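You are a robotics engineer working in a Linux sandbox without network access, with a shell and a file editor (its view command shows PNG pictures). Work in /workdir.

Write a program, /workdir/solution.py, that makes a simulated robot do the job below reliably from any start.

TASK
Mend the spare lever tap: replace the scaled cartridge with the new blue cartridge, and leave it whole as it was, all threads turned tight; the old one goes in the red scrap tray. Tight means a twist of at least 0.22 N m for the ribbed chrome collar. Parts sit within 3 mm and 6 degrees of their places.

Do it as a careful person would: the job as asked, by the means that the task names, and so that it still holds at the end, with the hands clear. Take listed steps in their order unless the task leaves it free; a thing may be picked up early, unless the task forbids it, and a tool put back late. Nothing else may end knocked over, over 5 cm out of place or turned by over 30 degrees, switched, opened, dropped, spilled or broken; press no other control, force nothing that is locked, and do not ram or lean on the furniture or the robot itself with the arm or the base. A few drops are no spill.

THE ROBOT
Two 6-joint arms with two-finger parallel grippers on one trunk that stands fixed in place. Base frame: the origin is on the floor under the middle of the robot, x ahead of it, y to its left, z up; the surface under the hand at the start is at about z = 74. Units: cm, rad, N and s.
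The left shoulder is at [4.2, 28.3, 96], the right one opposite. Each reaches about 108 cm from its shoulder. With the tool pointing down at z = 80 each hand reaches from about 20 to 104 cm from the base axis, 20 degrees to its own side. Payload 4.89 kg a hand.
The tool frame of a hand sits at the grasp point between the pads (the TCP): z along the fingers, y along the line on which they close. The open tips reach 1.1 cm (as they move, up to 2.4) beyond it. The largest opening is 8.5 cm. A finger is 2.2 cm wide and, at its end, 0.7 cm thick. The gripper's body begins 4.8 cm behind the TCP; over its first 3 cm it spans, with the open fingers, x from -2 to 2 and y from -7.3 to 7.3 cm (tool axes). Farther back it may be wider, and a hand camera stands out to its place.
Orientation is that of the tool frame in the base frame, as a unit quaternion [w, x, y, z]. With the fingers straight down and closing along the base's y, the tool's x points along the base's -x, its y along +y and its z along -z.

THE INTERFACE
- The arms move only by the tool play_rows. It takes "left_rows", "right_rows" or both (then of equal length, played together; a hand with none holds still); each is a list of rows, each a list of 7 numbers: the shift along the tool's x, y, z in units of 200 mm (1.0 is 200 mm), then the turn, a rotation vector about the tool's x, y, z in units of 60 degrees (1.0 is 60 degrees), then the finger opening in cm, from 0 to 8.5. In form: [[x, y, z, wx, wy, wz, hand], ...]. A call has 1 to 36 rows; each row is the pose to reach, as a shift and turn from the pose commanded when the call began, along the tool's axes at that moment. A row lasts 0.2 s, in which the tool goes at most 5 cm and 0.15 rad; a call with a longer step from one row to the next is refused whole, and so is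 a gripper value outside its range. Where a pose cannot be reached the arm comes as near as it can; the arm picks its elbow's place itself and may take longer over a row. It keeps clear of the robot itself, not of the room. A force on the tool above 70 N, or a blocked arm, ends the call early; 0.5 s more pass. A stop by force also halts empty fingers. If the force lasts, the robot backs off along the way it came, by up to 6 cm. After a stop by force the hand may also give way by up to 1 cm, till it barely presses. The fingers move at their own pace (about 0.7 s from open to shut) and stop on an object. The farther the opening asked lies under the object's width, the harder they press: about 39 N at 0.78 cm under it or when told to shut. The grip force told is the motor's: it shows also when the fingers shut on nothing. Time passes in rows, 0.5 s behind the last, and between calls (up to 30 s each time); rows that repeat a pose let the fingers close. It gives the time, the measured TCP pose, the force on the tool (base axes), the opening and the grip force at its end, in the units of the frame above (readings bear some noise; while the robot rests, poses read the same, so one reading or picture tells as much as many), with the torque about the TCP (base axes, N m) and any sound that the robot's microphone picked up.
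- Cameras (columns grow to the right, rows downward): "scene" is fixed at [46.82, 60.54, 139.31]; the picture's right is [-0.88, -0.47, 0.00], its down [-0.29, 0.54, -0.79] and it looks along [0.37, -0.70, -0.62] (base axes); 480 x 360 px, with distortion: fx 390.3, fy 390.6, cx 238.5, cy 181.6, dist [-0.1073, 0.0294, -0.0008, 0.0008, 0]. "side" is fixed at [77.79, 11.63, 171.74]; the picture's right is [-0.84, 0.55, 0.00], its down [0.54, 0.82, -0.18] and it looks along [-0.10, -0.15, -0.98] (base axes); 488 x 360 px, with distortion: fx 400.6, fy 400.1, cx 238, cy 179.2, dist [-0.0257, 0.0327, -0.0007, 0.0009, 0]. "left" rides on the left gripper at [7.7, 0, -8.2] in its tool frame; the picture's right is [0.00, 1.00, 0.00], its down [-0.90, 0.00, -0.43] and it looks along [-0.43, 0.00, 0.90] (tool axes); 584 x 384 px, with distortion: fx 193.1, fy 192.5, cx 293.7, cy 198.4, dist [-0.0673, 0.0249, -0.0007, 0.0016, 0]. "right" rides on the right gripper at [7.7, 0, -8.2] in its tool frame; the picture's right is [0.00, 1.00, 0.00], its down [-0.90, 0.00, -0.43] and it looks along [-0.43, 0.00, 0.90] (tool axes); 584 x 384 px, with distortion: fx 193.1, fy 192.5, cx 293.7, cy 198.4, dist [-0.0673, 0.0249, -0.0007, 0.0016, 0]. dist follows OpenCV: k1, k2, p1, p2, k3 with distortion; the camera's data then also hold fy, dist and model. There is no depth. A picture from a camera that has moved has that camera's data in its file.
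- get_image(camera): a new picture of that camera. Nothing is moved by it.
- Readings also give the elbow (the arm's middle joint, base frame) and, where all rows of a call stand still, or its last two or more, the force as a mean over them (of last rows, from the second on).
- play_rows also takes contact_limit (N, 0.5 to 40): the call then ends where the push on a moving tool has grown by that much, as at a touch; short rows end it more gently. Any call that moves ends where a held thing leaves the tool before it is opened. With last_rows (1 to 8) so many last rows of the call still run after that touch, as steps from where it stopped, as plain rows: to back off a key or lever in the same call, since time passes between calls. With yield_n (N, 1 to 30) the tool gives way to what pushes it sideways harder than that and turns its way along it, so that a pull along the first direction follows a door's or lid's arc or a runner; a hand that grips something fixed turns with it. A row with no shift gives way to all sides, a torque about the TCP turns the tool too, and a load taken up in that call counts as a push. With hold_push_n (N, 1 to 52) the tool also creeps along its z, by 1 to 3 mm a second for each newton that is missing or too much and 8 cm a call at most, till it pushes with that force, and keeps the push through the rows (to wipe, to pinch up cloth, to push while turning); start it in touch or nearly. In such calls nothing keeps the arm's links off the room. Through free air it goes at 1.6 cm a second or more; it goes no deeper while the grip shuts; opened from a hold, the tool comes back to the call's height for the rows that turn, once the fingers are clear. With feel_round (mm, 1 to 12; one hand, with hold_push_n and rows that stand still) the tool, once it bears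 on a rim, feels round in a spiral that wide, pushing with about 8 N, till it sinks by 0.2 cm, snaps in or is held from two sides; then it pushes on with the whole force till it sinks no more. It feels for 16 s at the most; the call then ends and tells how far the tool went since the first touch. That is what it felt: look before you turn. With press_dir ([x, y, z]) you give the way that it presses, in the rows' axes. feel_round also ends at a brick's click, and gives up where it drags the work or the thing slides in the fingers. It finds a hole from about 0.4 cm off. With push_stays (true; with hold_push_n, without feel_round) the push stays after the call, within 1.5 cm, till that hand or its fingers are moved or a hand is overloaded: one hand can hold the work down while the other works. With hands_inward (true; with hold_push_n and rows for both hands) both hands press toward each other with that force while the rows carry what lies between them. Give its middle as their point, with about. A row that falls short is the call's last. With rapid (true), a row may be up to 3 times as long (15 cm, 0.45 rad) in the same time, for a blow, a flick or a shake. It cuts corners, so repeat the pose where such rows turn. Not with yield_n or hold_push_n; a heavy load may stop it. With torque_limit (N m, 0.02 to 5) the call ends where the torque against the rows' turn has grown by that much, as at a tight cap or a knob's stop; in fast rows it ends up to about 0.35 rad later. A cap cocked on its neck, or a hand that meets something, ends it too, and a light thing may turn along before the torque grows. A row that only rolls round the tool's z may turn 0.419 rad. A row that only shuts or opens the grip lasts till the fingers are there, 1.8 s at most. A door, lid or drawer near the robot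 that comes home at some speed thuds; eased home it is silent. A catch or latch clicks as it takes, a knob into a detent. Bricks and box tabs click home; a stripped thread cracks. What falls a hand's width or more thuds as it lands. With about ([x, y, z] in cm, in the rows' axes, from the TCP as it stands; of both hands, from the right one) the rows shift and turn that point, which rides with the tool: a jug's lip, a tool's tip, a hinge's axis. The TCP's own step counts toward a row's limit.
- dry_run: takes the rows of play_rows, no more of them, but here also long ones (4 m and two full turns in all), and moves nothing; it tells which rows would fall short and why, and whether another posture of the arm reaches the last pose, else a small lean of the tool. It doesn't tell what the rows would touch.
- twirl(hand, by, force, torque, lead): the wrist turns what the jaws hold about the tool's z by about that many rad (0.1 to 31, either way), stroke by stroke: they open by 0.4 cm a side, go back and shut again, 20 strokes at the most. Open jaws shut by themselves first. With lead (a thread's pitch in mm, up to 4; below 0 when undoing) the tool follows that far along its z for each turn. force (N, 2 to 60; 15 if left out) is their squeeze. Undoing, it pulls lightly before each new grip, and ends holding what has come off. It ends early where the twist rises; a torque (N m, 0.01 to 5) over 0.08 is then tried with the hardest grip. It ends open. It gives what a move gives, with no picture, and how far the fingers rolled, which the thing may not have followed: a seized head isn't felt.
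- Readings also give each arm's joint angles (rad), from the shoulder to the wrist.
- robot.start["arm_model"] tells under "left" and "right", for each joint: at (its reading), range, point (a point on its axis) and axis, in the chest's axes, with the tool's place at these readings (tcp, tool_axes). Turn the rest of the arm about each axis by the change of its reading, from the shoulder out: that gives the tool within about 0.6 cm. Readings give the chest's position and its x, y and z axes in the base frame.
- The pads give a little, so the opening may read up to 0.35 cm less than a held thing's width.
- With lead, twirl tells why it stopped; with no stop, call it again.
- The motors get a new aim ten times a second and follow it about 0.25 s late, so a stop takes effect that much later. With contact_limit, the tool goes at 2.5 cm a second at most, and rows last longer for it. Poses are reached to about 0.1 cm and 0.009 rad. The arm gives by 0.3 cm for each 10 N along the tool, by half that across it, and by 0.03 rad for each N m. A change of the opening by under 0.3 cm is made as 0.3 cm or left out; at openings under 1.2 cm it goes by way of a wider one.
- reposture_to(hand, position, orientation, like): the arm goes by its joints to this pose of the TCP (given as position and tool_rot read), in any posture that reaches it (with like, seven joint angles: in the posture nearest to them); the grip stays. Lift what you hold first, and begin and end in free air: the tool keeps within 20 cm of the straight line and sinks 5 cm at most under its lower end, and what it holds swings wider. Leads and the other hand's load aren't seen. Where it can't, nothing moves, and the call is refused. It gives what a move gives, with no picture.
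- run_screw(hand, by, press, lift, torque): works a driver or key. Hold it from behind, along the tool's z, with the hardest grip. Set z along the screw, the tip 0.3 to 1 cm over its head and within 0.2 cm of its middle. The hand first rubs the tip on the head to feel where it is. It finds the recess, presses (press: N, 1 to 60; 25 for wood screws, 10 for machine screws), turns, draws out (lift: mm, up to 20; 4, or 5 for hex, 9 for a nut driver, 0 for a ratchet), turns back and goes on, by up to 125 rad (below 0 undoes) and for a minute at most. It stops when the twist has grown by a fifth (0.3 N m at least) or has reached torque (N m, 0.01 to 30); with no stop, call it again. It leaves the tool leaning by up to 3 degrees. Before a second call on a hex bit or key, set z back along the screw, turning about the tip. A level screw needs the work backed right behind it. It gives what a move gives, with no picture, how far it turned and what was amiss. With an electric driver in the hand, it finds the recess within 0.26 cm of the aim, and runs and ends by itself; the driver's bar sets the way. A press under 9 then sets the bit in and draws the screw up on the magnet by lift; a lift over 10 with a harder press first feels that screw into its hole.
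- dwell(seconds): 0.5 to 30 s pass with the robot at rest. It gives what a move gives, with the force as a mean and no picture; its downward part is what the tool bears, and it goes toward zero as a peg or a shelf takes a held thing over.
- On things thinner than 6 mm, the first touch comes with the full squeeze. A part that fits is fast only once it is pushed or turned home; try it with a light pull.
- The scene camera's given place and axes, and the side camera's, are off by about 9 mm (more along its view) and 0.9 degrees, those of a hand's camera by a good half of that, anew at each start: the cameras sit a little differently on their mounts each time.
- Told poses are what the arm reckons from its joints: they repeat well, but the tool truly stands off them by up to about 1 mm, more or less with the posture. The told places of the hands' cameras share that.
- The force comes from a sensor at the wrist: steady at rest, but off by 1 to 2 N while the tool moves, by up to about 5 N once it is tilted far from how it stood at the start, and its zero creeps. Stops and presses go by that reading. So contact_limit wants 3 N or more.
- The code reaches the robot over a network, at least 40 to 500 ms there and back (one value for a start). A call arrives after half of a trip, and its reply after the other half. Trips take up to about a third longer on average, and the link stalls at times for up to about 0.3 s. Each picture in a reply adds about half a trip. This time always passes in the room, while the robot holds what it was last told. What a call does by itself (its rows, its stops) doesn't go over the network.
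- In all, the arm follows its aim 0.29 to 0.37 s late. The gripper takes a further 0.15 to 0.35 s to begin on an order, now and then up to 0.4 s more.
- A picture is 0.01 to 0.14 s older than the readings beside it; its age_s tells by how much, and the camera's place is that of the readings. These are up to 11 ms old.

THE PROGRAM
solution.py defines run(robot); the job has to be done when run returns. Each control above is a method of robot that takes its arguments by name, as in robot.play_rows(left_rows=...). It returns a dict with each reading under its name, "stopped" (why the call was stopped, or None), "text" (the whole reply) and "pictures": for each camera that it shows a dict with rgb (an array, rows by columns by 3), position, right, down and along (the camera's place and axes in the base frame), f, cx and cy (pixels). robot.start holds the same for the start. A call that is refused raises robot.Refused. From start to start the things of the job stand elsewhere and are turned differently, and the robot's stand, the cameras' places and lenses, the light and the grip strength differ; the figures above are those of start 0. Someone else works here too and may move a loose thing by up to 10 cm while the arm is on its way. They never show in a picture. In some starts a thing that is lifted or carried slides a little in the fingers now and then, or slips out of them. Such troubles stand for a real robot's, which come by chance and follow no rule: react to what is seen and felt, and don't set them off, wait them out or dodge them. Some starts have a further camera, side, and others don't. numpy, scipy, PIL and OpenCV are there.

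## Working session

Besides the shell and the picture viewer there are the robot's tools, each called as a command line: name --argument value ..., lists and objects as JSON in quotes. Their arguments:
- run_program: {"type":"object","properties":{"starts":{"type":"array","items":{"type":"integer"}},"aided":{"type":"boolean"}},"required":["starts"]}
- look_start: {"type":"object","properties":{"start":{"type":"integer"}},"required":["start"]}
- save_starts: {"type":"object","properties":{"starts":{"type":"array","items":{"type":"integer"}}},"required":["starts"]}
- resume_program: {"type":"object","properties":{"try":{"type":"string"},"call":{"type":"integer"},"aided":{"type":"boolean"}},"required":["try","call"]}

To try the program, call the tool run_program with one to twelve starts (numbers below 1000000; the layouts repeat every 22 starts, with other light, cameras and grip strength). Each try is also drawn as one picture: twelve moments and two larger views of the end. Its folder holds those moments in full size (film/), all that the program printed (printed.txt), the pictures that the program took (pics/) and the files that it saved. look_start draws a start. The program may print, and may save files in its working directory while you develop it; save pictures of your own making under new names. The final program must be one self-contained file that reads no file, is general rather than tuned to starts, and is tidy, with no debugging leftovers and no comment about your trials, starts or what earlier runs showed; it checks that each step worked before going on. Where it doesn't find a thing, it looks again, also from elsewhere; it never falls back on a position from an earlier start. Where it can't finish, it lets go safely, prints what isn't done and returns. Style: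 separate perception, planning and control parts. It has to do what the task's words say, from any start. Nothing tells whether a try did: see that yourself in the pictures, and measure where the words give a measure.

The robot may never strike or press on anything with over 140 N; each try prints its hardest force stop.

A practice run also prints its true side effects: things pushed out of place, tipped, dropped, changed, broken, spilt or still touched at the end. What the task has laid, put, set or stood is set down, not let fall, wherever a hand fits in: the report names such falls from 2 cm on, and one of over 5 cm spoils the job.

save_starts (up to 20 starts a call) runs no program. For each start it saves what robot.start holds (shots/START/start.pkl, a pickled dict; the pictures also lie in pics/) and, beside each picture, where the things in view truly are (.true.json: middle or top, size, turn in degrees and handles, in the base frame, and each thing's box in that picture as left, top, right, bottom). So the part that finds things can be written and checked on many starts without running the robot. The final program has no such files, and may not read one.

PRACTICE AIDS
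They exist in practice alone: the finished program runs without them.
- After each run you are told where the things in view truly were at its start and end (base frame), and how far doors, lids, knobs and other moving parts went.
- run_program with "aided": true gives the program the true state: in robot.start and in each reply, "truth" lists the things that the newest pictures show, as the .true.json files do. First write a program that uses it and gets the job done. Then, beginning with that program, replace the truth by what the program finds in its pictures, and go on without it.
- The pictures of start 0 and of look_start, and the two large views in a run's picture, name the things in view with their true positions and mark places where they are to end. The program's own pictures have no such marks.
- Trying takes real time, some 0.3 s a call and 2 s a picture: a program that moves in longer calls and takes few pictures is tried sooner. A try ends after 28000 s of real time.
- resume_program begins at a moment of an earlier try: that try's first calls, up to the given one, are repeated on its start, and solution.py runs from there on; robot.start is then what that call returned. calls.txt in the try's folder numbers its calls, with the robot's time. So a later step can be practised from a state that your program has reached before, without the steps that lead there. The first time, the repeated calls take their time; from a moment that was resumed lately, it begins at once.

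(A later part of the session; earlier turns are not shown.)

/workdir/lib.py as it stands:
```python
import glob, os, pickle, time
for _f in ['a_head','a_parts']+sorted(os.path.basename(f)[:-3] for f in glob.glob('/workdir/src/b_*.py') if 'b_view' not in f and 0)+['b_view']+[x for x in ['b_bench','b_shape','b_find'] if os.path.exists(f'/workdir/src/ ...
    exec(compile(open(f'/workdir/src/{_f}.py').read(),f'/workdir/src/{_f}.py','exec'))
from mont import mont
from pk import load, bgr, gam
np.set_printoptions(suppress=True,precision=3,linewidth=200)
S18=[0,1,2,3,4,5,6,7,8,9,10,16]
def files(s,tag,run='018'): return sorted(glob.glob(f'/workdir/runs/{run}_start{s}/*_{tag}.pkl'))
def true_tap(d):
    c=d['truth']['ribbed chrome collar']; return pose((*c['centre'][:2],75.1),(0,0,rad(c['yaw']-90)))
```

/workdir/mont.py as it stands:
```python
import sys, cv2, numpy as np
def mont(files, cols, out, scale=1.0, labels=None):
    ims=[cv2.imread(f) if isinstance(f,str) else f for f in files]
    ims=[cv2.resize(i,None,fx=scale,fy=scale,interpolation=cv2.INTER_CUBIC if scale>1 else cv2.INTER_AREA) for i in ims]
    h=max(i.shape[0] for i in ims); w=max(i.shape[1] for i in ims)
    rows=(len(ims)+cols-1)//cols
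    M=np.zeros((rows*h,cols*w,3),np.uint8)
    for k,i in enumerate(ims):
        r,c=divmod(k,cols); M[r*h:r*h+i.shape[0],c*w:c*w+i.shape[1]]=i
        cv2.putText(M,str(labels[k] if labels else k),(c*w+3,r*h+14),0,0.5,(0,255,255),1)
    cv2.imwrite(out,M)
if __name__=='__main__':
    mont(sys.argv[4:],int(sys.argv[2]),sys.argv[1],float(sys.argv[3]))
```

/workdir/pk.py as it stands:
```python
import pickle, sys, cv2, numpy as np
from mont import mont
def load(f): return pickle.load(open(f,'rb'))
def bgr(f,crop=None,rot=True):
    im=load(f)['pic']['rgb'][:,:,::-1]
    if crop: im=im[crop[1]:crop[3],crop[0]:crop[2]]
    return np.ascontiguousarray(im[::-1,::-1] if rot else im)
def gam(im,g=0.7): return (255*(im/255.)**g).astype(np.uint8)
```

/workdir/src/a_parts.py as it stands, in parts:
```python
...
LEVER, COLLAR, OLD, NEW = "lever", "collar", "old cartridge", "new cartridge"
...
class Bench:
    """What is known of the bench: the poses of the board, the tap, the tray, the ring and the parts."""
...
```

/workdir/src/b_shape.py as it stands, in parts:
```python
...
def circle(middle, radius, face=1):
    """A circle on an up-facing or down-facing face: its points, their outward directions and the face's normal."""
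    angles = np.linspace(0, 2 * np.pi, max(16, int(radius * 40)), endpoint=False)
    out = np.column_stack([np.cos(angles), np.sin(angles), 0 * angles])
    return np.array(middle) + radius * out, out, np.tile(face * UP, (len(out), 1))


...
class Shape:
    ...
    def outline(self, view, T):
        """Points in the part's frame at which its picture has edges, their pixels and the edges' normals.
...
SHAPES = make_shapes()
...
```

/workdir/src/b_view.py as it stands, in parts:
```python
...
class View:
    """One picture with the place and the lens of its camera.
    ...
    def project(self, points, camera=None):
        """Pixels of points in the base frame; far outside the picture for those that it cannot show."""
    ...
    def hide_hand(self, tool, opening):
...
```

```bash
cd /workdir && cat > t9.py <<'E'
from lib import *
import sys
def mkv(f):
    d=load(f); v=View(d['pic'],d['mount'],d['white']); v.hide_hand(d['pose'],d['w']); v.raw=d['pic']['rgb']; return v,d
def benchof(d):
    b=Bench(); vars(b).update(d['bench']); return b
NM={LEVER:'chrome tap lever',COLLAR:'ribbed chrome collar',NEW:'new blue cartridge',OLD:'scaled cartridge'}
CEN={LEVER:(3.35,0,1.55),COLLAR:(0,0,1.4),NEW:(0,0,3.05),OLD:(0,0,3.05)}
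def zoom2(v,name,T,c,size=400,k=3.2):
    c=v.project(c); M=np.array([[-k,0,size/2+k*c[0]],[0,-k,size/2+k*c[1]]])
    im=gam(cv2.warpAffine(v.raw[:,:,::-1].copy(),M,(size,size),flags=cv2.INTER_CUBIC),0.7).copy()
    if T is not None:
      for q in SHAPES[name].outline(v,T)[1]@M[:,:2].T+M[:,2]: cv2.circle(im,(int(round(q[0])),int(round(q[1]))),0,(0,255,255),-1)
    return im
if __name__=='__main__':
    W=[mkv(f'runs/020_start1/{k:03d}.pkl') for k in range(10,16)]
    t=W[-1][1]['truth'][NM[LEVER]]; print(t)
    mont([zoom2(v,LEVER,None,np.array(t['centre']),k=2.6) for v,_ in W],3,'v/a.png',1)
E
OMP_NUM_THREADS=1 python t9.py
```

```text
{'name': 'chrome tap lever', 'centre': [80.3, -12.6, 77.5], 'size': [4.2, 10.9, 3.1], 'yaw': 180.0, 'tilt': 90, 'foot_top_z': [74.9, 80.1]}
```

View /workdir/v/a.png

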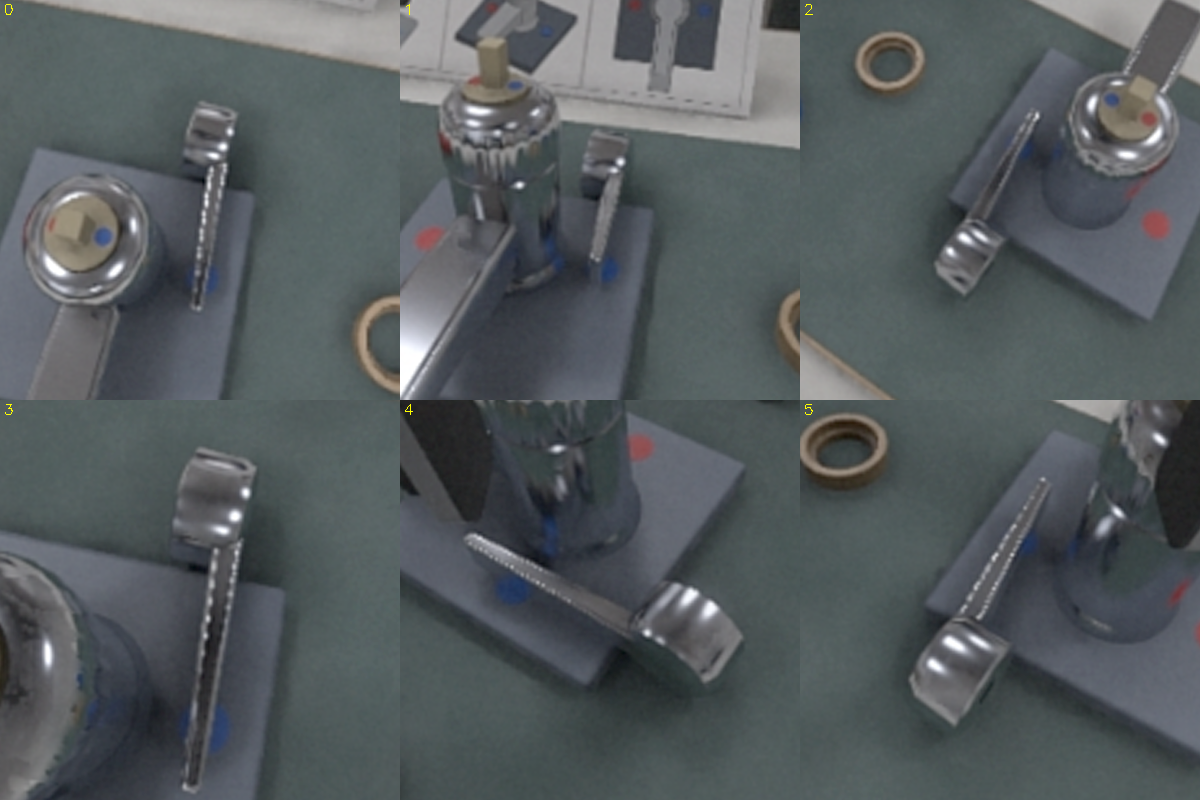

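```bash
cd /workdir && sed -n 262,287p runs/020_start3/calls.txt | cut -c1-330; echo; cut -c1-175 runs/020_start16/log.txt | grep -v " look " | sed -n '/fit the lever/,$p' | tail -32
```

```text
262 572.9 s play_rows
263 574.2 s play_rows
264 576.7 s play_rows
265 578.5 s dwell
266 581.7 s play_rows
267 584.6 s play_rows
268 586.0 s play_rows
269 587.3 s play_rows
270 588.6 s play_rows
271 589.9 s play_rows
272 592.2 s play_rows
273 592.5 s get_image
274 594.1 s play_rows
275 594.5 s get_image
276 596.3 s play_rows
277 597.6 s play_rows
278 599.4 s dwell
279 602.1 s play_rows
280 604.7 s play_rows
281 606.0 s dwell
282 608.1 s play_rows
283 609.4 s play_rows
284 610.7 s play_rows
285 613.3 s play_rows
286 615.5 s play_rows
287 616.8 s play_rows

[218 493s] follow_tap -> [73.69  4.05 75.1 ] y0.2 t0.0  
[223 502s] held_over_seat lever -> 2.993 | at [73.68  4.06 91.68] w4.16 F[0. 0. 0.] Tz0.00 
[224 505s] touch 4 -> True | at [73.68  4.12 89.94] w4.16 F[-0.3  0.  -0.1] Tz0.02 
[225 507s] press 12 8 -> None | at [73.73  4.07 88.79] w4.16 F[ 0.5 -2.1 10.3] Tz0.01 
[225 507s] held_over_seat lever -> 0.103 | at [73.73  4.07 88.79] w4.16 F[ 0.5 -2.1 10.3] Tz0.01 
[235 526s] touch 4 -> False | at [73.69  4.03 91.17] w0.00 F[-0.1 -0.4  0.8] Tz0.02 
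[237 529s] !!!!! Trouble the lever is not on the tap ['fit_lever', 'push_home'] [73.71  4.02 93.66]
[244 546s] find_on_tap lever -> [73.72  4.06 86.2 ] y0.4 t0.0 ERR [ 0.17 -0.01 -0.05] tilt 0 yaw 0.0 4.4s
[244 546s] ===== fit the lever
[248 563s] touch 4 -> False | at [73.71  4.06 91.17] w0.00 F[-0.4  0.4  0.7] Tz0.01 
[250 566s] !!!!! Trouble the lever is not on the tap ['fit_lever', 'push_home'] [73.67  4.06 93.71]
[257 583s] find_on_tap lever -> [73.74  4.08 86.17] y0.4 t0.2 ERR [ 0.19  0.01 -0.09] tilt 0 yaw 0.0 4.1s
[257 583s] ===== fit the lever
[261 599s] touch 4 -> True | at [73.76  4.   91.19] w0.00 F[-0.3 -0.1  0.3] Tz0.00 
[262 602s]     heard: snap
[262 602s] press 46 10 -> None | at [73.75  3.96 91.04] w0.00 F[-6.4  2.1 44.8] Tz0.02 
[265 607s] push_home lever -> -0.592 | at [73.77  3.97 93.61] w0.00 F[ 0.   0.4 -0.7] Tz-0.01 
[268 610s] fit_seated lever -> ([73.68  4.04 86.16] y0.6 t0.5, 0.658) ERR [ 0.11 -0.03  0.04] tilt 0 yaw 0.0 
[268 610s] follow_tap -> [73.66  4.02 75.1 ] y0.1 t0.0  
[268 610s] watch_seated lever -> (0.009, 0.008) | at [73.73  4.07 93.12] w7.23 F[0.1 0.3 0. ] Tz0.00 
[270 612s] follow_tap -> [73.67  4.06 75.1 ] y0.1 t0.0  
[277 625s] touch 6 -> False | at [73.64  4.12 88.64] w6.37 F[ 0.3 -0.2  0.1] Tz0.00 
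[279 629s] grip lever -> None | at [73.63  4.05 88.71] w4.16 F[-0.7 -3.3  2.1] Tz0.00 
[280 631s] touch 4 -> True | at [73.63  4.05 88.71] w4.16 F[ 0.  -0.4 -0.3] Tz-0.02 
[281 633s] tug -> True | at [73.63  4.05 88.71] w4.16 F[-1.4 -3.   1.6] Tz0.01 
[284 638s] ===== check the result
[287 642s] fit_seated lever -> ([73.69  4.06 86.14] y0.5 t0.3, 0.630) ERR [ 0.13 -0.01  0.  ] tilt 0 yaw 0.0 
[287 642s] follow_tap -> [73.69  4.05 75.1 ] y0.2 t0.0  
[287 642s] watch_seated lever -> (-0.011, 0.006) | at [73.7   4.14 93.08] w7.23 F[-0.1  0.3 -0.5] Tz-0.02 
[290 647s] find_tray -> [ 73.79 -15.16  75.1 ] y-179.5 t0.0  
[291 647s] follow_part old cartridge -> ([ 73.99 -15.8   75.76] y-10.7 t7.1, 0.692) ERR [0.17 0.03 0.09] tilt 7 yaw -10.0 
[291 647s] ===== take the hands away
```

```bash
cd /workdir && grep -n "snap\|pop" runs/01[0-7]*/printed.txt | cut -c1-200 | head -40; sed -n '/lever/,$p' src/proto.py | tail -60 | cut -c1-220
```

```text
runs/015_start1/printed.txt:11:    s.go(kin.rolled((58,-sg*8,112),0,rad(20))); s.snap('survey'); s.snap('survey_scene','scene')
runs/015_start1/printed.txt:13:  File "solution.py", line 498, in snap
runs/016_start1/printed.txt:4:   text ['heard: pop']
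        s.pull('old cartridge',3.8); s.check('off_old'); s.setdown(g2); s.tp_tray()
        # new
        def G(T):
            best=None
            for tilt in (0,5,10,15,20,25,30,35):
                g=kin.rolled(apply(T,[0,0,3.7]),0,rad(tilt)); held=inverse(g)@T
                ins=placed(turn(z=yaw_of(T)),ax+[0,0,9.5])@inverse(held)
                if s.pl.fits([g,g@shift(z=-6),raised(g,2)],5.5,None,('new cartridge',)) and kin.spare([ins,raised(ins,1)])>0.4: print('new tilt',tilt); return g
            raise Trouble('no grasp')
        s.pick('new cartridge',G,5.5); held=s.load[1]; y=yaw_of(a.pose@held)
        ins=placed(turn(z=y),ax+[0,0,10.0])@inverse(held); s.go(ins,True); d=s.check('over_new'); 
        a.line(shift(-d[0],-d[1],0)@a.aim); a.tare()
        a.touch(raised(a.aim,-2.5),4); s.log('touch','new cartridge')
        a.line(placed(a.aim,(*a.aim[:2,3],ins[2,3]-2.3-d[2])),step=0.2,rest=2); s.snap('half_new'); s.log('half','new cartridge')
        s.load=None; a.fingers(5.5); a.line(raised(a.aim,5)); s.snap('half_new2'); print(' now',s.st('new cartridge'))
        T=s.tp('new cartridge'); w.parts['new cartridge']=T; err=wrap(yaw_of(T)-yaw)
        g=kin.rolled(ax+[0,0,T[2,3]-75.1+4.75],-err/2); s.go(raised(g,4),True); a.tare(); a.touch(g,6,0.5); a.fingers(0)
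        a.roll(err,step=0.1); s.snap('turned_new'); s.log('turned','new cartridge')
        a.press(28,12); s.snap('home_new'); s.log('home','new cartridge'); a.line(raised(a.pose,0)); a.fingers(5.5); a.line(raised(a.aim,5)); s.snap('home_new2'); print(' now',s.st('new cartridge'))
        w.parts['new cartridge']=tap@shift(z=SEAT['new cartridge'])
        # collar on
        s.pick('collar',lambda T: kin.rolled(apply(T,[0,0,2.4]),0),7)
        s.go(kin.rolled(ax+[0,0,16.5],0),True); d=s.check('over_col'); a.line(shift(*(ax-s.tp('collar')[:3,3])[:2],0)@a.aim); a.tare()
        a.touch(raised(a.aim,-7),4,0.4); s.snap('on_col'); s.log('touch','collar'); s.load=None
        a.press(5,4); a.roll(1.0,-0.025,step=0.1); s.log('start','collar')
        a.fingers(6.2); a.glide([kin.rolled(ax+[0,0,a.aim[2,3]-75.1],-2.7)]);
        for k in range(3):
            a.fingers(0); a.roll(5.0,-5/2/np.pi*THREAD_PITCH,step=0.41,torque_limit=0.2); s.log('stroke','collar'); a.fingers(6.2); a.roll(-5,step=0.41)
        r=a.twirl(25,force=30,lead=1.5,torque=0.4); s.snap('tight'); s.log(r['text'].split('\n')[-2:][0][:5]+str(r['stopped']),'collar')
        a.fingers(0); tz=[]
        for k in range(4):
            a.roll(0.008); tz.append(round(a.torque[2],2))
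            if tz[-1]>0.45: break
        print('tight',tz); a.aim=a.pose.copy(); a.fingers(7); a.line(raised(a.aim,5)); w.parts['collar']=tap@shift(z=SEAT['collar']); s.snap('tight2'); print(' now',s.st('collar'),s.st('new cartridge'),s.st('tap'))
        # lever on
        s.pick('lever',lambda T: axial(T,2.45),6.5)
        g=axial(tap@shift(z=SEAT['lever']),2.45); s.go(raised(g,3),True); d=s.check('over_lev')
        L=s.tp('lever'); a.line(shift(*(ax-L[:3,3])[:2],0)@a.aim@turn(z=wrap(yaw_of(L)-yaw_of(s.tp('new cartridge'))))); a.tare()
        a.touch(raised(a.aim,-3.2),4); s.log('touch','lever'); s.snap('on_lev')
        for f in (10,20,30,40):
            a.press(f,8); s.log('press','lever')
        a.line(a.pose); a.line(raised(a.aim,0.15),rest=2); s.log('pull','lever'); a.line(raised(a.aim,-0.15))
        s.load=None; a.fingers(6.5); a.line(raised(a.aim,5)); s.snap('end')
    def tp_tray(s):
        t=s.T['scrap tray']; T=pose((*t['top'][:2],75.1),(0,0,rad(t['yaw']-90)))
        if gap(T,s.w.tray)[0]>0.3: print('EVENT tray moved',t)
        s.w.tray=T
def run(robot):
    p=P(robot); old=robot.play_rows; p.stop=None
    def pr(**k):
        r=old(**k); p.upd(r)
        x=[l for l in r['text'].split('\n') if not l.startswith(('left_','right_','chest','time','right joints','left joints','stopped in row','mean'))]
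        if x: print('   text',x)
        if r['stopped'] and 'force on the tool changed' not in r['stopped']: print('   stop',r['stopped'],r['time']); p.stop=r['stopped']
        return r
    class W:
        def __getattr__(s,k): return pr if k=='play_rows' else getattr(robot,k)
    p.robot=W()
    try: p.do()
    except Trouble as e: print('TROUBLE',e)
```

```bash
cd /workdir && ls runs | tr '\n' ' '; echo; grep -n "press.*lever\|pull.*lever\|touch.*lever\|heard" runs/01[0-7]*/printed.txt | cut -c1-210 | head -70
```

```text
003_start0 004_start0 005_start0 006_start0 007_start0 008_start0 009_start0 010_start0 011_start0 012_start0 013_start0 014_start0 015_start1 016_start1 017_start11 017_start14 017_start17 017_start2 017_start30 017_start43 017_start5 017_start8 018_start0 018_start1 018_start10 018_start16 018_start2 018_start3 018_start4 018_start5 018_start6 018_start7 018_start8 018_start9 019_start1 019_start10 019_start11 019_start12 019_start13 019_start14 019_start2 019_start3 019_start5 019_start6 019_start8 019_start9 020_start1 020_start16 020_start3 
runs/016_start1/printed.txt:4:   text ['heard: pop']
runs/016_start1/printed.txt:5:pull lever [np.float64(-5.3), np.float64(-13.9), np.float64(-20.3), np.float64(-1.2), np.float64(-1.1)]
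```

```bash
cd /workdir && for d in runs/017_start{11,14,17,2,5,8}; do echo == $d; grep -i -A0 "lev" $d/printed.txt | tail -8 | cut -c1-220; done; tail -12 runs/016_start1/printed.txt | cut -c1-220
```

```text
== runs/017_start11
lever [7.9, 11.5, 14.7, 17.6, -0.8] z 89.78
== runs/017_start14
lever [3.9] z 88.64
== runs/017_start17
lever [7.8, 11.5, 14.7, 17.4, 20.5, 0.2] z 89.78
== runs/017_start2
lever [6.7, 10.7, 14.0, 17.0, -2.2] z 89.77
== runs/017_start5
lever [7.2, 10.9, 14.2, 17.0, 20.4, -1.4] z 89.84
== runs/017_start8
lever [4.8, 8.4, 11.4, 14.4, 17.5, -0.7] z 89.77
test 3.03 [76.47 -8.96 85.44] w 4.91 F [ 1.2 -7.2 -5.8] Tz 0.04  ([76.5, -9.0, 84.5], 88.0, 0)
   text ['right hand out of reach, approached as far as the arm can: row 1 (row 1: joint 6 at its end (1 is at the shoulder); short by 0.1 cm and 0.14 rad)']
test 3.16 [76.48 -8.89 85.44] w 4.88 F [ 2.4 -8.1 -5.3] Tz 0.03  ([76.5, -8.9, 84.5], 88.0, 0)
   text ['right hand out of reach, approached as far as the arm can: row 1 (row 1: joint 6 at its end (1 is at the shoulder); short by 0.1 cm and 0.14 rad)']
test 3.28 [76.46 -8.86 85.45] w 4.88 F [ 2.5 -8.1 -5. ] Tz -0.04  ([76.5, -8.9, 84.5], 88.0, 0)
   text ['right hand out of reach, approached as far as the arm can: row 1 (row 1: joint 6 at its end (1 is at the shoulder); short by 0.1 cm and 0.14 rad)']
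test 3.41 [76.46 -8.82 85.46] w 4.88 F [ 2.  -9.1 -3.8] Tz 0.00  ([76.5, -8.9, 84.5], 88.0, 0)
   text ['right hand out of reach, approached as far as the arm can: row 1 (row 1: joint 6 at its end (1 is at the shoulder); short by 0.1 cm and 0.14 rad)']
test 3.54 [76.46 -8.73 85.51] w 4.88 F [  3.3 -10.1  -3.2] Tz -0.02  ([76.5, -8.7, 84.6], 88.0, 1)
EVENT slide off_collar [-0.01 -0.02 -0.09] ([76.3, -8.3, 89.9], 88.0, 7) w 4.88
   text ['right hand out of reach, approached as far as the arm can: row 1 (row 1: joint 6 at its end (1 is at the shoulder); short by 0.0 cm and 0.122 rad)']
TROUBLE the right hand did not get to [76.3 -8.2 90.9]
```

```bash
cd /workdir && for r in 011 012 013 014; do echo == $r; tail -25 runs/${r}_start0/printed.txt | cut -c1-200; done
```

```text
== 011
    T new blue  [78.9, -18.8, 80.8] -90.0 5
up p [ 78.61 -18.82  83.94] rv [ 0.  -7.9 -0.8] w 3.5 F [ 0.6 -0.1 -0.2] T [ 0.02  0.05 -0.02] 
 39.3 339.3
    T new blue  [78.9, -18.8, 81.8] -90.0 5
up p [ 78.6  -18.84  84.98] rv [ 0.  -7.9 -0.8] w 3.5 F [0.3 0.2 0.3] T [-0.02  0.04 -0.04] 
 38.9 340.6
    T new blue  [78.9, -18.8, 82.9] -90.0 5
up p [ 78.61 -18.83  85.96] rv [ 0.  -7.9 -0.8] w 3.5 F [ 0.7 -0.1 -0.2] T [ 0.01  0.08 -0.01] 
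 38.8 342.0
    T new blue  [78.9, -18.8, 83.8] -90.0 5
up p [ 78.64 -18.83  86.97] rv [ 0.  -7.9 -0.8] w 3.5 F [ 0.5  0.3 -0.3] T [-0.02  0.06 -0.03] 
 38.8 343.3
    T new blue  [78.9, -18.8, 84.8] -90.0 5
up p [ 78.66 -18.84  87.95] rv [ 0.  -7.9 -0.8] w 3.5 F [0.2 0.5 0.2] T [-0.07  0.   -0.03] 
 38.6 344.6
    T new blue  [78.9, -18.8, 85.8] -90.0 5
up p [ 78.62 -18.82  88.98] rv [ 0.  -7.9 -0.8] w 3.5 F [ 0.5  0.1 -0.6] T [-0.02  0.04 -0.01] 
 38.3 346.0
    T new blue  [78.9, -18.8, 86.9] -90.0 5
up p [ 78.65 -18.83  89.97] rv [ 0.  -7.9 -0.8] w 3.5 F [ 0.6  0.5 -0.1] T [-0.06  0.07 -0.03] 
 38.3 347.3
    T new blue  [78.9, -18.8, 87.8] -90.0 5
up p [ 78.66 -18.82  91.  ] rv [ 0.  -7.9 -0.8] w 3.5 F [ 0.4 -0.1  0.1] T [ 0.02  0.05 -0.03] 
 38.9 348.6
    T new blue  [78.9, -18.8, 88.9] -90.0 5
== 012
    T new blue  [76.6, 1.0, 87.5] -70.0 1
== 0 0 10
touch p [76.43  0.98 87.75] rv [ 0.2 -3.  10.1] w 3.5 F [ 0.6  0.  -0.4] T [0.05 0.06 0.02] stop
    T new blue  [76.5, 1.0, 86.1] -80.0 1
push p [76.43  0.99 87.75] rv [ 0.1 -3.1 10.1] w 3.5 F [-0.8 -0.9  5.6] T [0.01 0.15 0.02] 
    T new blue  [76.5, 1.0, 86.1] -80.0 1
morethe tool got p [76.4   1.   86.37] rv [ 0.  -3.3 10. ] w 3.5 F [-0.2  0.3  1. ] T [-0.08  0.08 -0.01] stop
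    T new blue  [76.5, 1.0, 84.7] -80.0 1
    T new blue  [76.6, 1.0, 87.5] -80.0 1
== 0.1 0.1 5
touch p [76.52  1.04 88.16] rv [ 0.3 -3.1  5.2] w 3.5 F [ 0.2 -0.1  0.8] T [-0.07  0.12  0.01] stop
    T new blue  [76.6, 1.1, 86.5] -85.0 1
push p [76.43  0.99 88.01] rv [ 0.2 -3.1  5.2] w 3.5 F [-3.3 -2.6  6. ] T [0.   0.08 0.  ] 
    T new blue  [76.5, 1.0, 86.4] -85.0 1
morethe tool got p [76.47  1.02 86.07] rv [ 0.1 -2.9  5. ] w 3.5 F [-2.2 -1.6  1.2] T [-0.06  0.06 -0.02] stop
    T new blue  [76.6, 1.0, 84.5] -85.0 0
    T new blue  [76.7, 1.2, 87.4] -85.0 0
== 0 0 0
touch p [76.45  1.   87.73] rv [ 0.1 -3.  -0.1] w 3.5 F [ 0.5 -0.1  0.3] T [-0.03  0.04  0.01] stop
    T new blue  [76.5, 1.0, 86.1] -90.0 0
push p [76.44  1.   87.71] rv [ 0.1 -3.  -0.1] w 3.5 F [-1.  -0.8  5.7] T [-0.04  0.07  0.01] 
    T new blue  [76.5, 1.0, 86.1] -90.0 0
more p [76.47  1.04 86.06] rv [ 0.  -3.1 -0.1] w 3.5 F [-2.5 -1.4 15. ] T [-0.15  0.18 -0.01] 
    T new blue  [76.6, 1.0, 84.4] -90.0 0
    T new blue  [76.5, 1.0, 87.7] -90.0 0
== 013
in p [76.47  0.98 86.06] rv [ 0.1 -3.1 -0.1] w 3.5 F [-1.  -0.6  8.1] T [-0.09  0.12 -0.01] 
    T new blue  [76.6, 1.0, 84.4] -84.0 0
    T new blue  [76.6, 1.0, 84.5] -84.0 0
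grip p [ 68.43 -11.94  77.51] rv [ 0.1 -0.2 -0.1] w 4.86 F [ 0.5 -0.1  1.1] T [0.01 0.06 0.01] 
    T ribbed ch [76.5, 1.0, 91.0] -75.0 0
touch p [76.56  0.99 85.59] rv [ 0.1 -0.2 -0.1] w 4.86 F [ 0.8 -0.2  1.2] T [0.   0.05 0.  ] stop
    T ribbed ch [76.5, 1.0, 84.6] -75.0 0
press p [76.56  1.   85.59] rv [ 0.1 -0.2 -0.1] w 4.86 F [ 1.4 -2.8  3. ] T [0.02 0.08 0.01] 
    T ribbed ch [76.5, 1.0, 84.6] -75.0 0
turn p [76.55  0.99 85.57] rv [  0.   -0.3 -29.8] w 4.86 F [ 0.9 -2.9  4.6] T [0.01 0.13 0.04] 
    T ribbed ch [76.5, 1.0, 84.6] -105.0 0
turn p [76.54  0.97 85.56] rv [ -0.1  -0.2 -59.7] w 4.86 F [ 0.5 -2.4  4.8] T [-0.24  0.03  0.04] 
    T ribbed ch [76.5, 1.0, 84.6] -135.0 0
turn p [76.53  0.98 85.55] rv [ -0.3  -0.3 -89.7] w 4.86 F [ 0.3 -2.7  4.8] T [-0.02  0.07  0.04] 
    T ribbed ch [76.5, 1.0, 84.5] -165.0 0
turn p [76.46  1.04 85.36] rv [  0.   -0.2 -29.7] w 4.86 F [1.  0.3 0.7] T [0.03 0.09 0.03] 
    T ribbed ch [76.5, 1.0, 84.5] 166.0 0
turn p [76.49  1.04 85.36] rv [ -0.1  -0.2 -59.7] w 4.86 F [0.9 0.7 0.6] T [-0.03  0.05 -0.02] 
    T ribbed ch [76.5, 1.0, 84.5] 136.0 0
turn p [76.53  1.05 85.35] rv [ -0.3  -0.3 -90. ] w 4.86 F [0.9 0.1 0.8] T [0.02 0.06 0.01] 
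    T ribbed ch [76.5, 1.0, 84.5] 105.0 0
twirl p [76.48  1.01 85.14] rv [ 0.  -0.6 35.9] w 7.18 F [0.6 0.1 0.9] T [0.   0.08 0.01] stop
fingers rolled: 15.76 | strokes: 8 | stopped: the twist at the wrist rose to the torque asked for 560.4
    T ribbed ch [76.5, 1.0, 84.1] -98.0 0
== 014
    T chrome ta [73.6, 0.1, 89.3] -71.0 1
pushstops so far: 1, the hardest at 74 N p [76.57  1.13 90.24] rv [-0.2 -1.  19.9] w 4.14 F [-2.4 -0.5 27.2] T [-0.21  0.04 -0.02] 
    T chrome ta [73.6, 0.1, 89.3] -71.0 1
    T new blue  [76.7, 0.9, 84.4] -97.0 0
    T spare lev [73.8, 0.9, 79.3] -91.0 0
== 0 0 0
touch p [76.56  1.   89.89] rv [-0.2  0.   0.2] w 4.14 F [ 0.6 -0.3 -0.3] T [0.05 0.05 0.01] stop
    T chrome ta [73.3, 1.0, 89.0] -90.0 1
pushstops so far: 1, the hardest at 74 N p [76.62  0.98 89.79] rv [-0.2 -0.2  0.2] w 4.14 F [ 0.1 -1.1  6.3] T [ 0.01  0.04 -0.04] 
    T chrome ta [73.4, 1.0, 88.9] -90.0 1
pushstops so far: 1, the hardest at 74 N p [76.64  0.97 89.78] rv [-0.3 -0.3  0.1] w 4.14 F [-0.5 -3.1 14.2] T [-0.07  0.07 -0.09] 
    T chrome ta [73.4, 1.0, 88.9] -91.0 1
pushstops so far: 1, the hardest at 74 N p [76.65  0.95 89.76] rv [-0.3 -0.5  0. ] w 4.14 F [-2.7 -4.5 23.5] T [-0.12  0.1  -0.15] 
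    T chrome ta [73.4, 1.0, 88.9] -91.0 1
    T new blue  [76.7, 0.9, 84.5] -95.0 1
    T spare lev [73.8, 0.9, 79.3] -91.0 0
== 0.15 0 6
touch p [76.63  0.98 89.85] rv [0.1 0.1 5.7] w 4.14 F [ 0.4 -0.2  1.6] T [-0.02  0.05 -0.02] stop
    T chrome ta [73.4, 0.7, 88.9] -85.0 1
pushstops so far: 1, the hardest at 74 N p [76.64  0.96 89.84] rv [ 0.1 -0.1  5.6] w 4.14 F [-0.6 -1.3  9.6] T [-0.02  0.1  -0.05] 
    T chrome ta [73.4, 0.7, 88.9] -85.0 1
pushstops so far: 1, the hardest at 74 N p [76.63  0.95 89.83] rv [ 0.  -0.5  5.8] w 4.14 F [-1.8 -3.6 17.3] T [-0.06  0.08 -0.11] 
    T chrome ta [73.4, 0.7, 88.8] -85.0 1
pushstops so far: 1, the hardest at 74 N p [76.63  0.94 89.81] rv [ 0.  -0.6  5.7] w 4.14 F [-4.1 -4.9 26.1] T [-0.11  0.1  -0.17] 
    T chrome ta [73.4, 0.7, 88.8] -85.0 1
```

```bash
cd /workdir && grep -v "spare lev\|new blue\|ribbed" runs/013_start0/printed.txt | tail -8 | cut -c1-200;  echo; sed -n 1,200p runs/014_start0/printed.txt | grep -v "spare lev\|new blue\|ribbed" | sed 's/stops so far: 1, the hardest at 74 N//' | cut -c1-150 | head -60; tail -30 ex9.py | cut -c1-200
```

```text
turn p [76.55  0.99 85.57] rv [  0.   -0.3 -29.8] w 4.86 F [ 0.9 -2.9  4.6] T [0.01 0.13 0.04] 
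turn p [76.54  0.97 85.56] rv [ -0.1  -0.2 -59.7] w 4.86 F [ 0.5 -2.4  4.8] T [-0.24  0.03  0.04] 
turn p [76.53  0.98 85.55] rv [ -0.3  -0.3 -89.7] w 4.86 F [ 0.3 -2.7  4.8] T [-0.02  0.07  0.04] 
turn p [76.46  1.04 85.36] rv [  0.   -0.2 -29.7] w 4.86 F [1.  0.3 0.7] T [0.03 0.09 0.03] 
turn p [76.49  1.04 85.36] rv [ -0.1  -0.2 -59.7] w 4.86 F [0.9 0.7 0.6] T [-0.03  0.05 -0.02] 
turn p [76.53  1.05 85.35] rv [ -0.3  -0.3 -90. ] w 4.86 F [0.9 0.1 0.8] T [0.02 0.06 0.01] 
twirl p [76.48  1.01 85.14] rv [ 0.  -0.6 35.9] w 7.18 F [0.6 0.1 0.9] T [0.   0.08 0.01] stop
fingers rolled: 15.76 | strokes: 8 | stopped: the twist at the wrist rose to the torque asked for 560.4

grip p [76.74  0.68 88.55] rv [  1.3   0.  -11.1] w 0.95 F [ 0.7 -0.2  0.6] T [0.03 0.08 0.2 ] 
turn p [76.74  0.68 88.55] rv [  1.3   0.  -11.2] w 0.95 F [ 0.6 -0.1  0.7] T [0.03 0.05 0.48] 
turn p [76.74  0.68 88.55] rv [  1.4   0.1 -12.1] w 0.95 F [ 0.7 -0.3  0.4] T [0.04 0.1  0.49] 
turn p [76.76  0.7  88.56] rv [  1.1   0.3 -12.9] w 0.95 F [1.3 0.5 0.7] T [0.07 0.02 0.42] 
turn p [76.72  0.72 88.55] rv [  1.    0.1 -13.3] w 0.99 F [0.1 0.1 0.8] T [0.05 0.04 0.42] 
grip p [ 75.41 -26.01  77.62] rv [-0.2  0.2  0. ] w 4.14 F [0.2 0.  0.6] T [-0.03 -0.01  0.  ] 
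    T chrome ta [73.2, 1.0, 91.0] -91.0 0
== 0.3 0 6
touch p [76.76  1.06 90.4 ] rv [-0.3  0.1  5.8] w 4.14 F [0.6 0.3 1.3] T [-0.01  0.    0.  ] stop
    T chrome ta [73.6, 0.8, 89.4] -85.0 0
push p [76.78  1.07 90.3 ] rv [-0.2  0.   5.8] w 4.14 F [0.2 0.8 8.5] T [-0.04  0.1  -0.01] 
    T chrome ta [73.6, 0.8, 89.3] -85.0 0
push p [76.79  1.11 90.29] rv [-0.1 -0.2  6. ] w 4.14 F [-0.7  2.4 16.8] T [-0.04  0.07 -0.03] 
    T chrome ta [73.6, 0.8, 89.3] -85.0 0
push p [76.83  1.16 90.26] rv [-0.2 -0.5  5.8] w 4.14 F [-1.3  1.9 24.7] T [-0.08  0.1  -0.02] 
    T chrome ta [73.6, 0.9, 89.4] -85.0 1
== 0 0.2 6
touch p [76.53  1.14 90.27] rv [0.2 0.3 6. ] w 4.14 F [0.4 0.2 1.1] T [-0.01 -0.02 -0.01] stop
    T chrome ta [73.3, 0.9, 89.4] -85.0 1
push p [76.54  1.17 90.26] rv [0.1 0.  5.8] w 4.14 F [-1.4 -0.3  9.6] T [-0.1  -0.01 -0.01] 
    T chrome ta [73.4, 0.9, 89.4] -85.0 1
push p [76.53  1.17 90.25] rv [ 0.1 -0.3  5.8] w 4.14 F [-0.5  0.5 16.3] T [-0.13 -0.08 -0.01] 
    T chrome ta [73.3, 0.9, 89.4] -85.0 1
push p [76.54  1.17 90.25] rv [ 0.  -0.6  5.8] w 4.14 F [-1.6 -0.4 25.4] T [-0.17 -0.04  0.01] 
    T chrome ta [73.4, 0.9, 89.4] -85.0 1
== 0.1 0.1 20
touch p [76.54  1.1  90.25] rv [ 0.  -0.2 19.9] w 4.14 F [ 0.5 -0.1  0.9] T [ 0.01  0.   -0.01] stop
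    T chrome ta [73.5, 0.1, 89.4] -71.0 1
push p [76.54  1.11 90.25] rv [-0.1 -0.7 19.9] w 4.14 F [-0.7 -0.4  9.6] T [-0.07  0.06  0.  ] 
    T chrome ta [73.5, 0.1, 89.3] -71.0 1
push p [76.57  1.13 90.24] rv [-0.2 -0.8 19.9] w 4.14 F [-2.7 -0.9 18.3] T [-0.21  0.07 -0.02] 
    T chrome ta [73.6, 0.1, 89.3] -71.0 1
push p [76.57  1.13 90.24] rv [-0.2 -1.  19.9] w 4.14 F [-2.4 -0.5 27.2] T [-0.21  0.04 -0.02] 
    T chrome ta [73.6, 0.1, 89.3] -71.0 1
== 0 0 0
touch p [76.56  1.   89.89] rv [-0.2  0.   0.2] w 4.14 F [ 0.6 -0.3 -0.3] T [0.05 0.05 0.01] stop
    T chrome ta [73.3, 1.0, 89.0] -90.0 1
push p [76.62  0.98 89.79] rv [-0.2 -0.2  0.2] w 4.14 F [ 0.1 -1.1  6.3] T [ 0.01  0.04 -0.04] 
    T chrome ta [73.4, 1.0, 88.9] -90.0 1
push p [76.64  0.97 89.78] rv [-0.3 -0.3  0.1] w 4.14 F [-0.5 -3.1 14.2] T [-0.07  0.07 -0.09] 
    T chrome ta [73.4, 1.0, 88.9] -91.0 1
push p [76.65  0.95 89.76] rv [-0.3 -0.5  0. ] w 4.14 F [-2.7 -4.5 23.5] T [-0.12  0.1  -0.15] 
    T chrome ta [73.4, 1.0, 88.9] -91.0 1
== 0.15 0 6
touch p [76.63  0.98 89.85] rv [0.1 0.1 5.7] w 4.14 F [ 0.4 -0.2  1.6] T [-0.02  0.05 -0.02] stop
    T chrome ta [73.4, 0.7, 88.9] -85.0 1
push p [76.64  0.96 89.84] rv [ 0.1 -0.1  5.6] w 4.14 F [-0.6 -1.3  9.6] T [-0.02  0.1  -0.05] 
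    T chrome ta [73.4, 0.7, 88.9] -85.0 1
push p [76.63  0.95 89.83] rv [ 0.  -0.5  5.8] w 4.14 F [-1.8 -3.6 17.3] T [-0.06  0.08 -0.11] 
    T chrome ta [73.4, 0.7, 88.8] -85.0 1
push p [76.63  0.94 89.81] rv [ 0.  -0.6  5.7] w 4.14 F [-4.1 -4.9 26.1] T [-0.11  0.1  -0.17] 
    T chrome ta [73.4, 0.7, 88.8] -85.0 1
def run(robot):
    a=Arm(robot,'right')
    c=np.array([76.5,1.0,84.1])
    # retighten test
    a.move(grip=0); a.log('grip')
    for k in range(4):
        r=a.move(R=a.cR@Rz(rad(0.6)),hold=3); a.log('turn'); show(r,['collar'])
    a.move(grip=7)
    a.move([76.5,1,92],down(0)); a.move([75.5,-26,92],grip=6.5); a.move([75.5,-26,77.55],step=2); a.move(grip=0); a.log('grip')
    a.move([75.5,-26,92],step=2); a.move([76.5,1,92]);a.pic('levheld'); r=a.robot.get_image(camera='right'); show(r,['tap lever'])
    for dx,dy,dyaw in [(0.3,0,6),(0,0.2,6),(0.1,0.1,20),(0,0,0),(0.15,0,6)]:
        print('==',dx,dy,dyaw)
        p=np.array([c[0]+dx,c[1]+dy,91])
        a.move(p,down(rad(dyaw)))
        r=a.move(p-[0,0,3],contact_limit=4,step=0.15); a.log('touch'); show(r,['tap lever'])
        for k in range(3):
            r=a.move(a.cp+[0,0,-0.5],hold=3,step=0.25); a.log('push'+extra(r)); show(r,['tap lever'])
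            if a.F[2]>20: break
        if dx!=0.15: a.move(p,step=0.3); show(a.last,['blue','spare'])
    a.move(grip=7); a.move(a.cp+[0,0,5]); a.pic('end')
```

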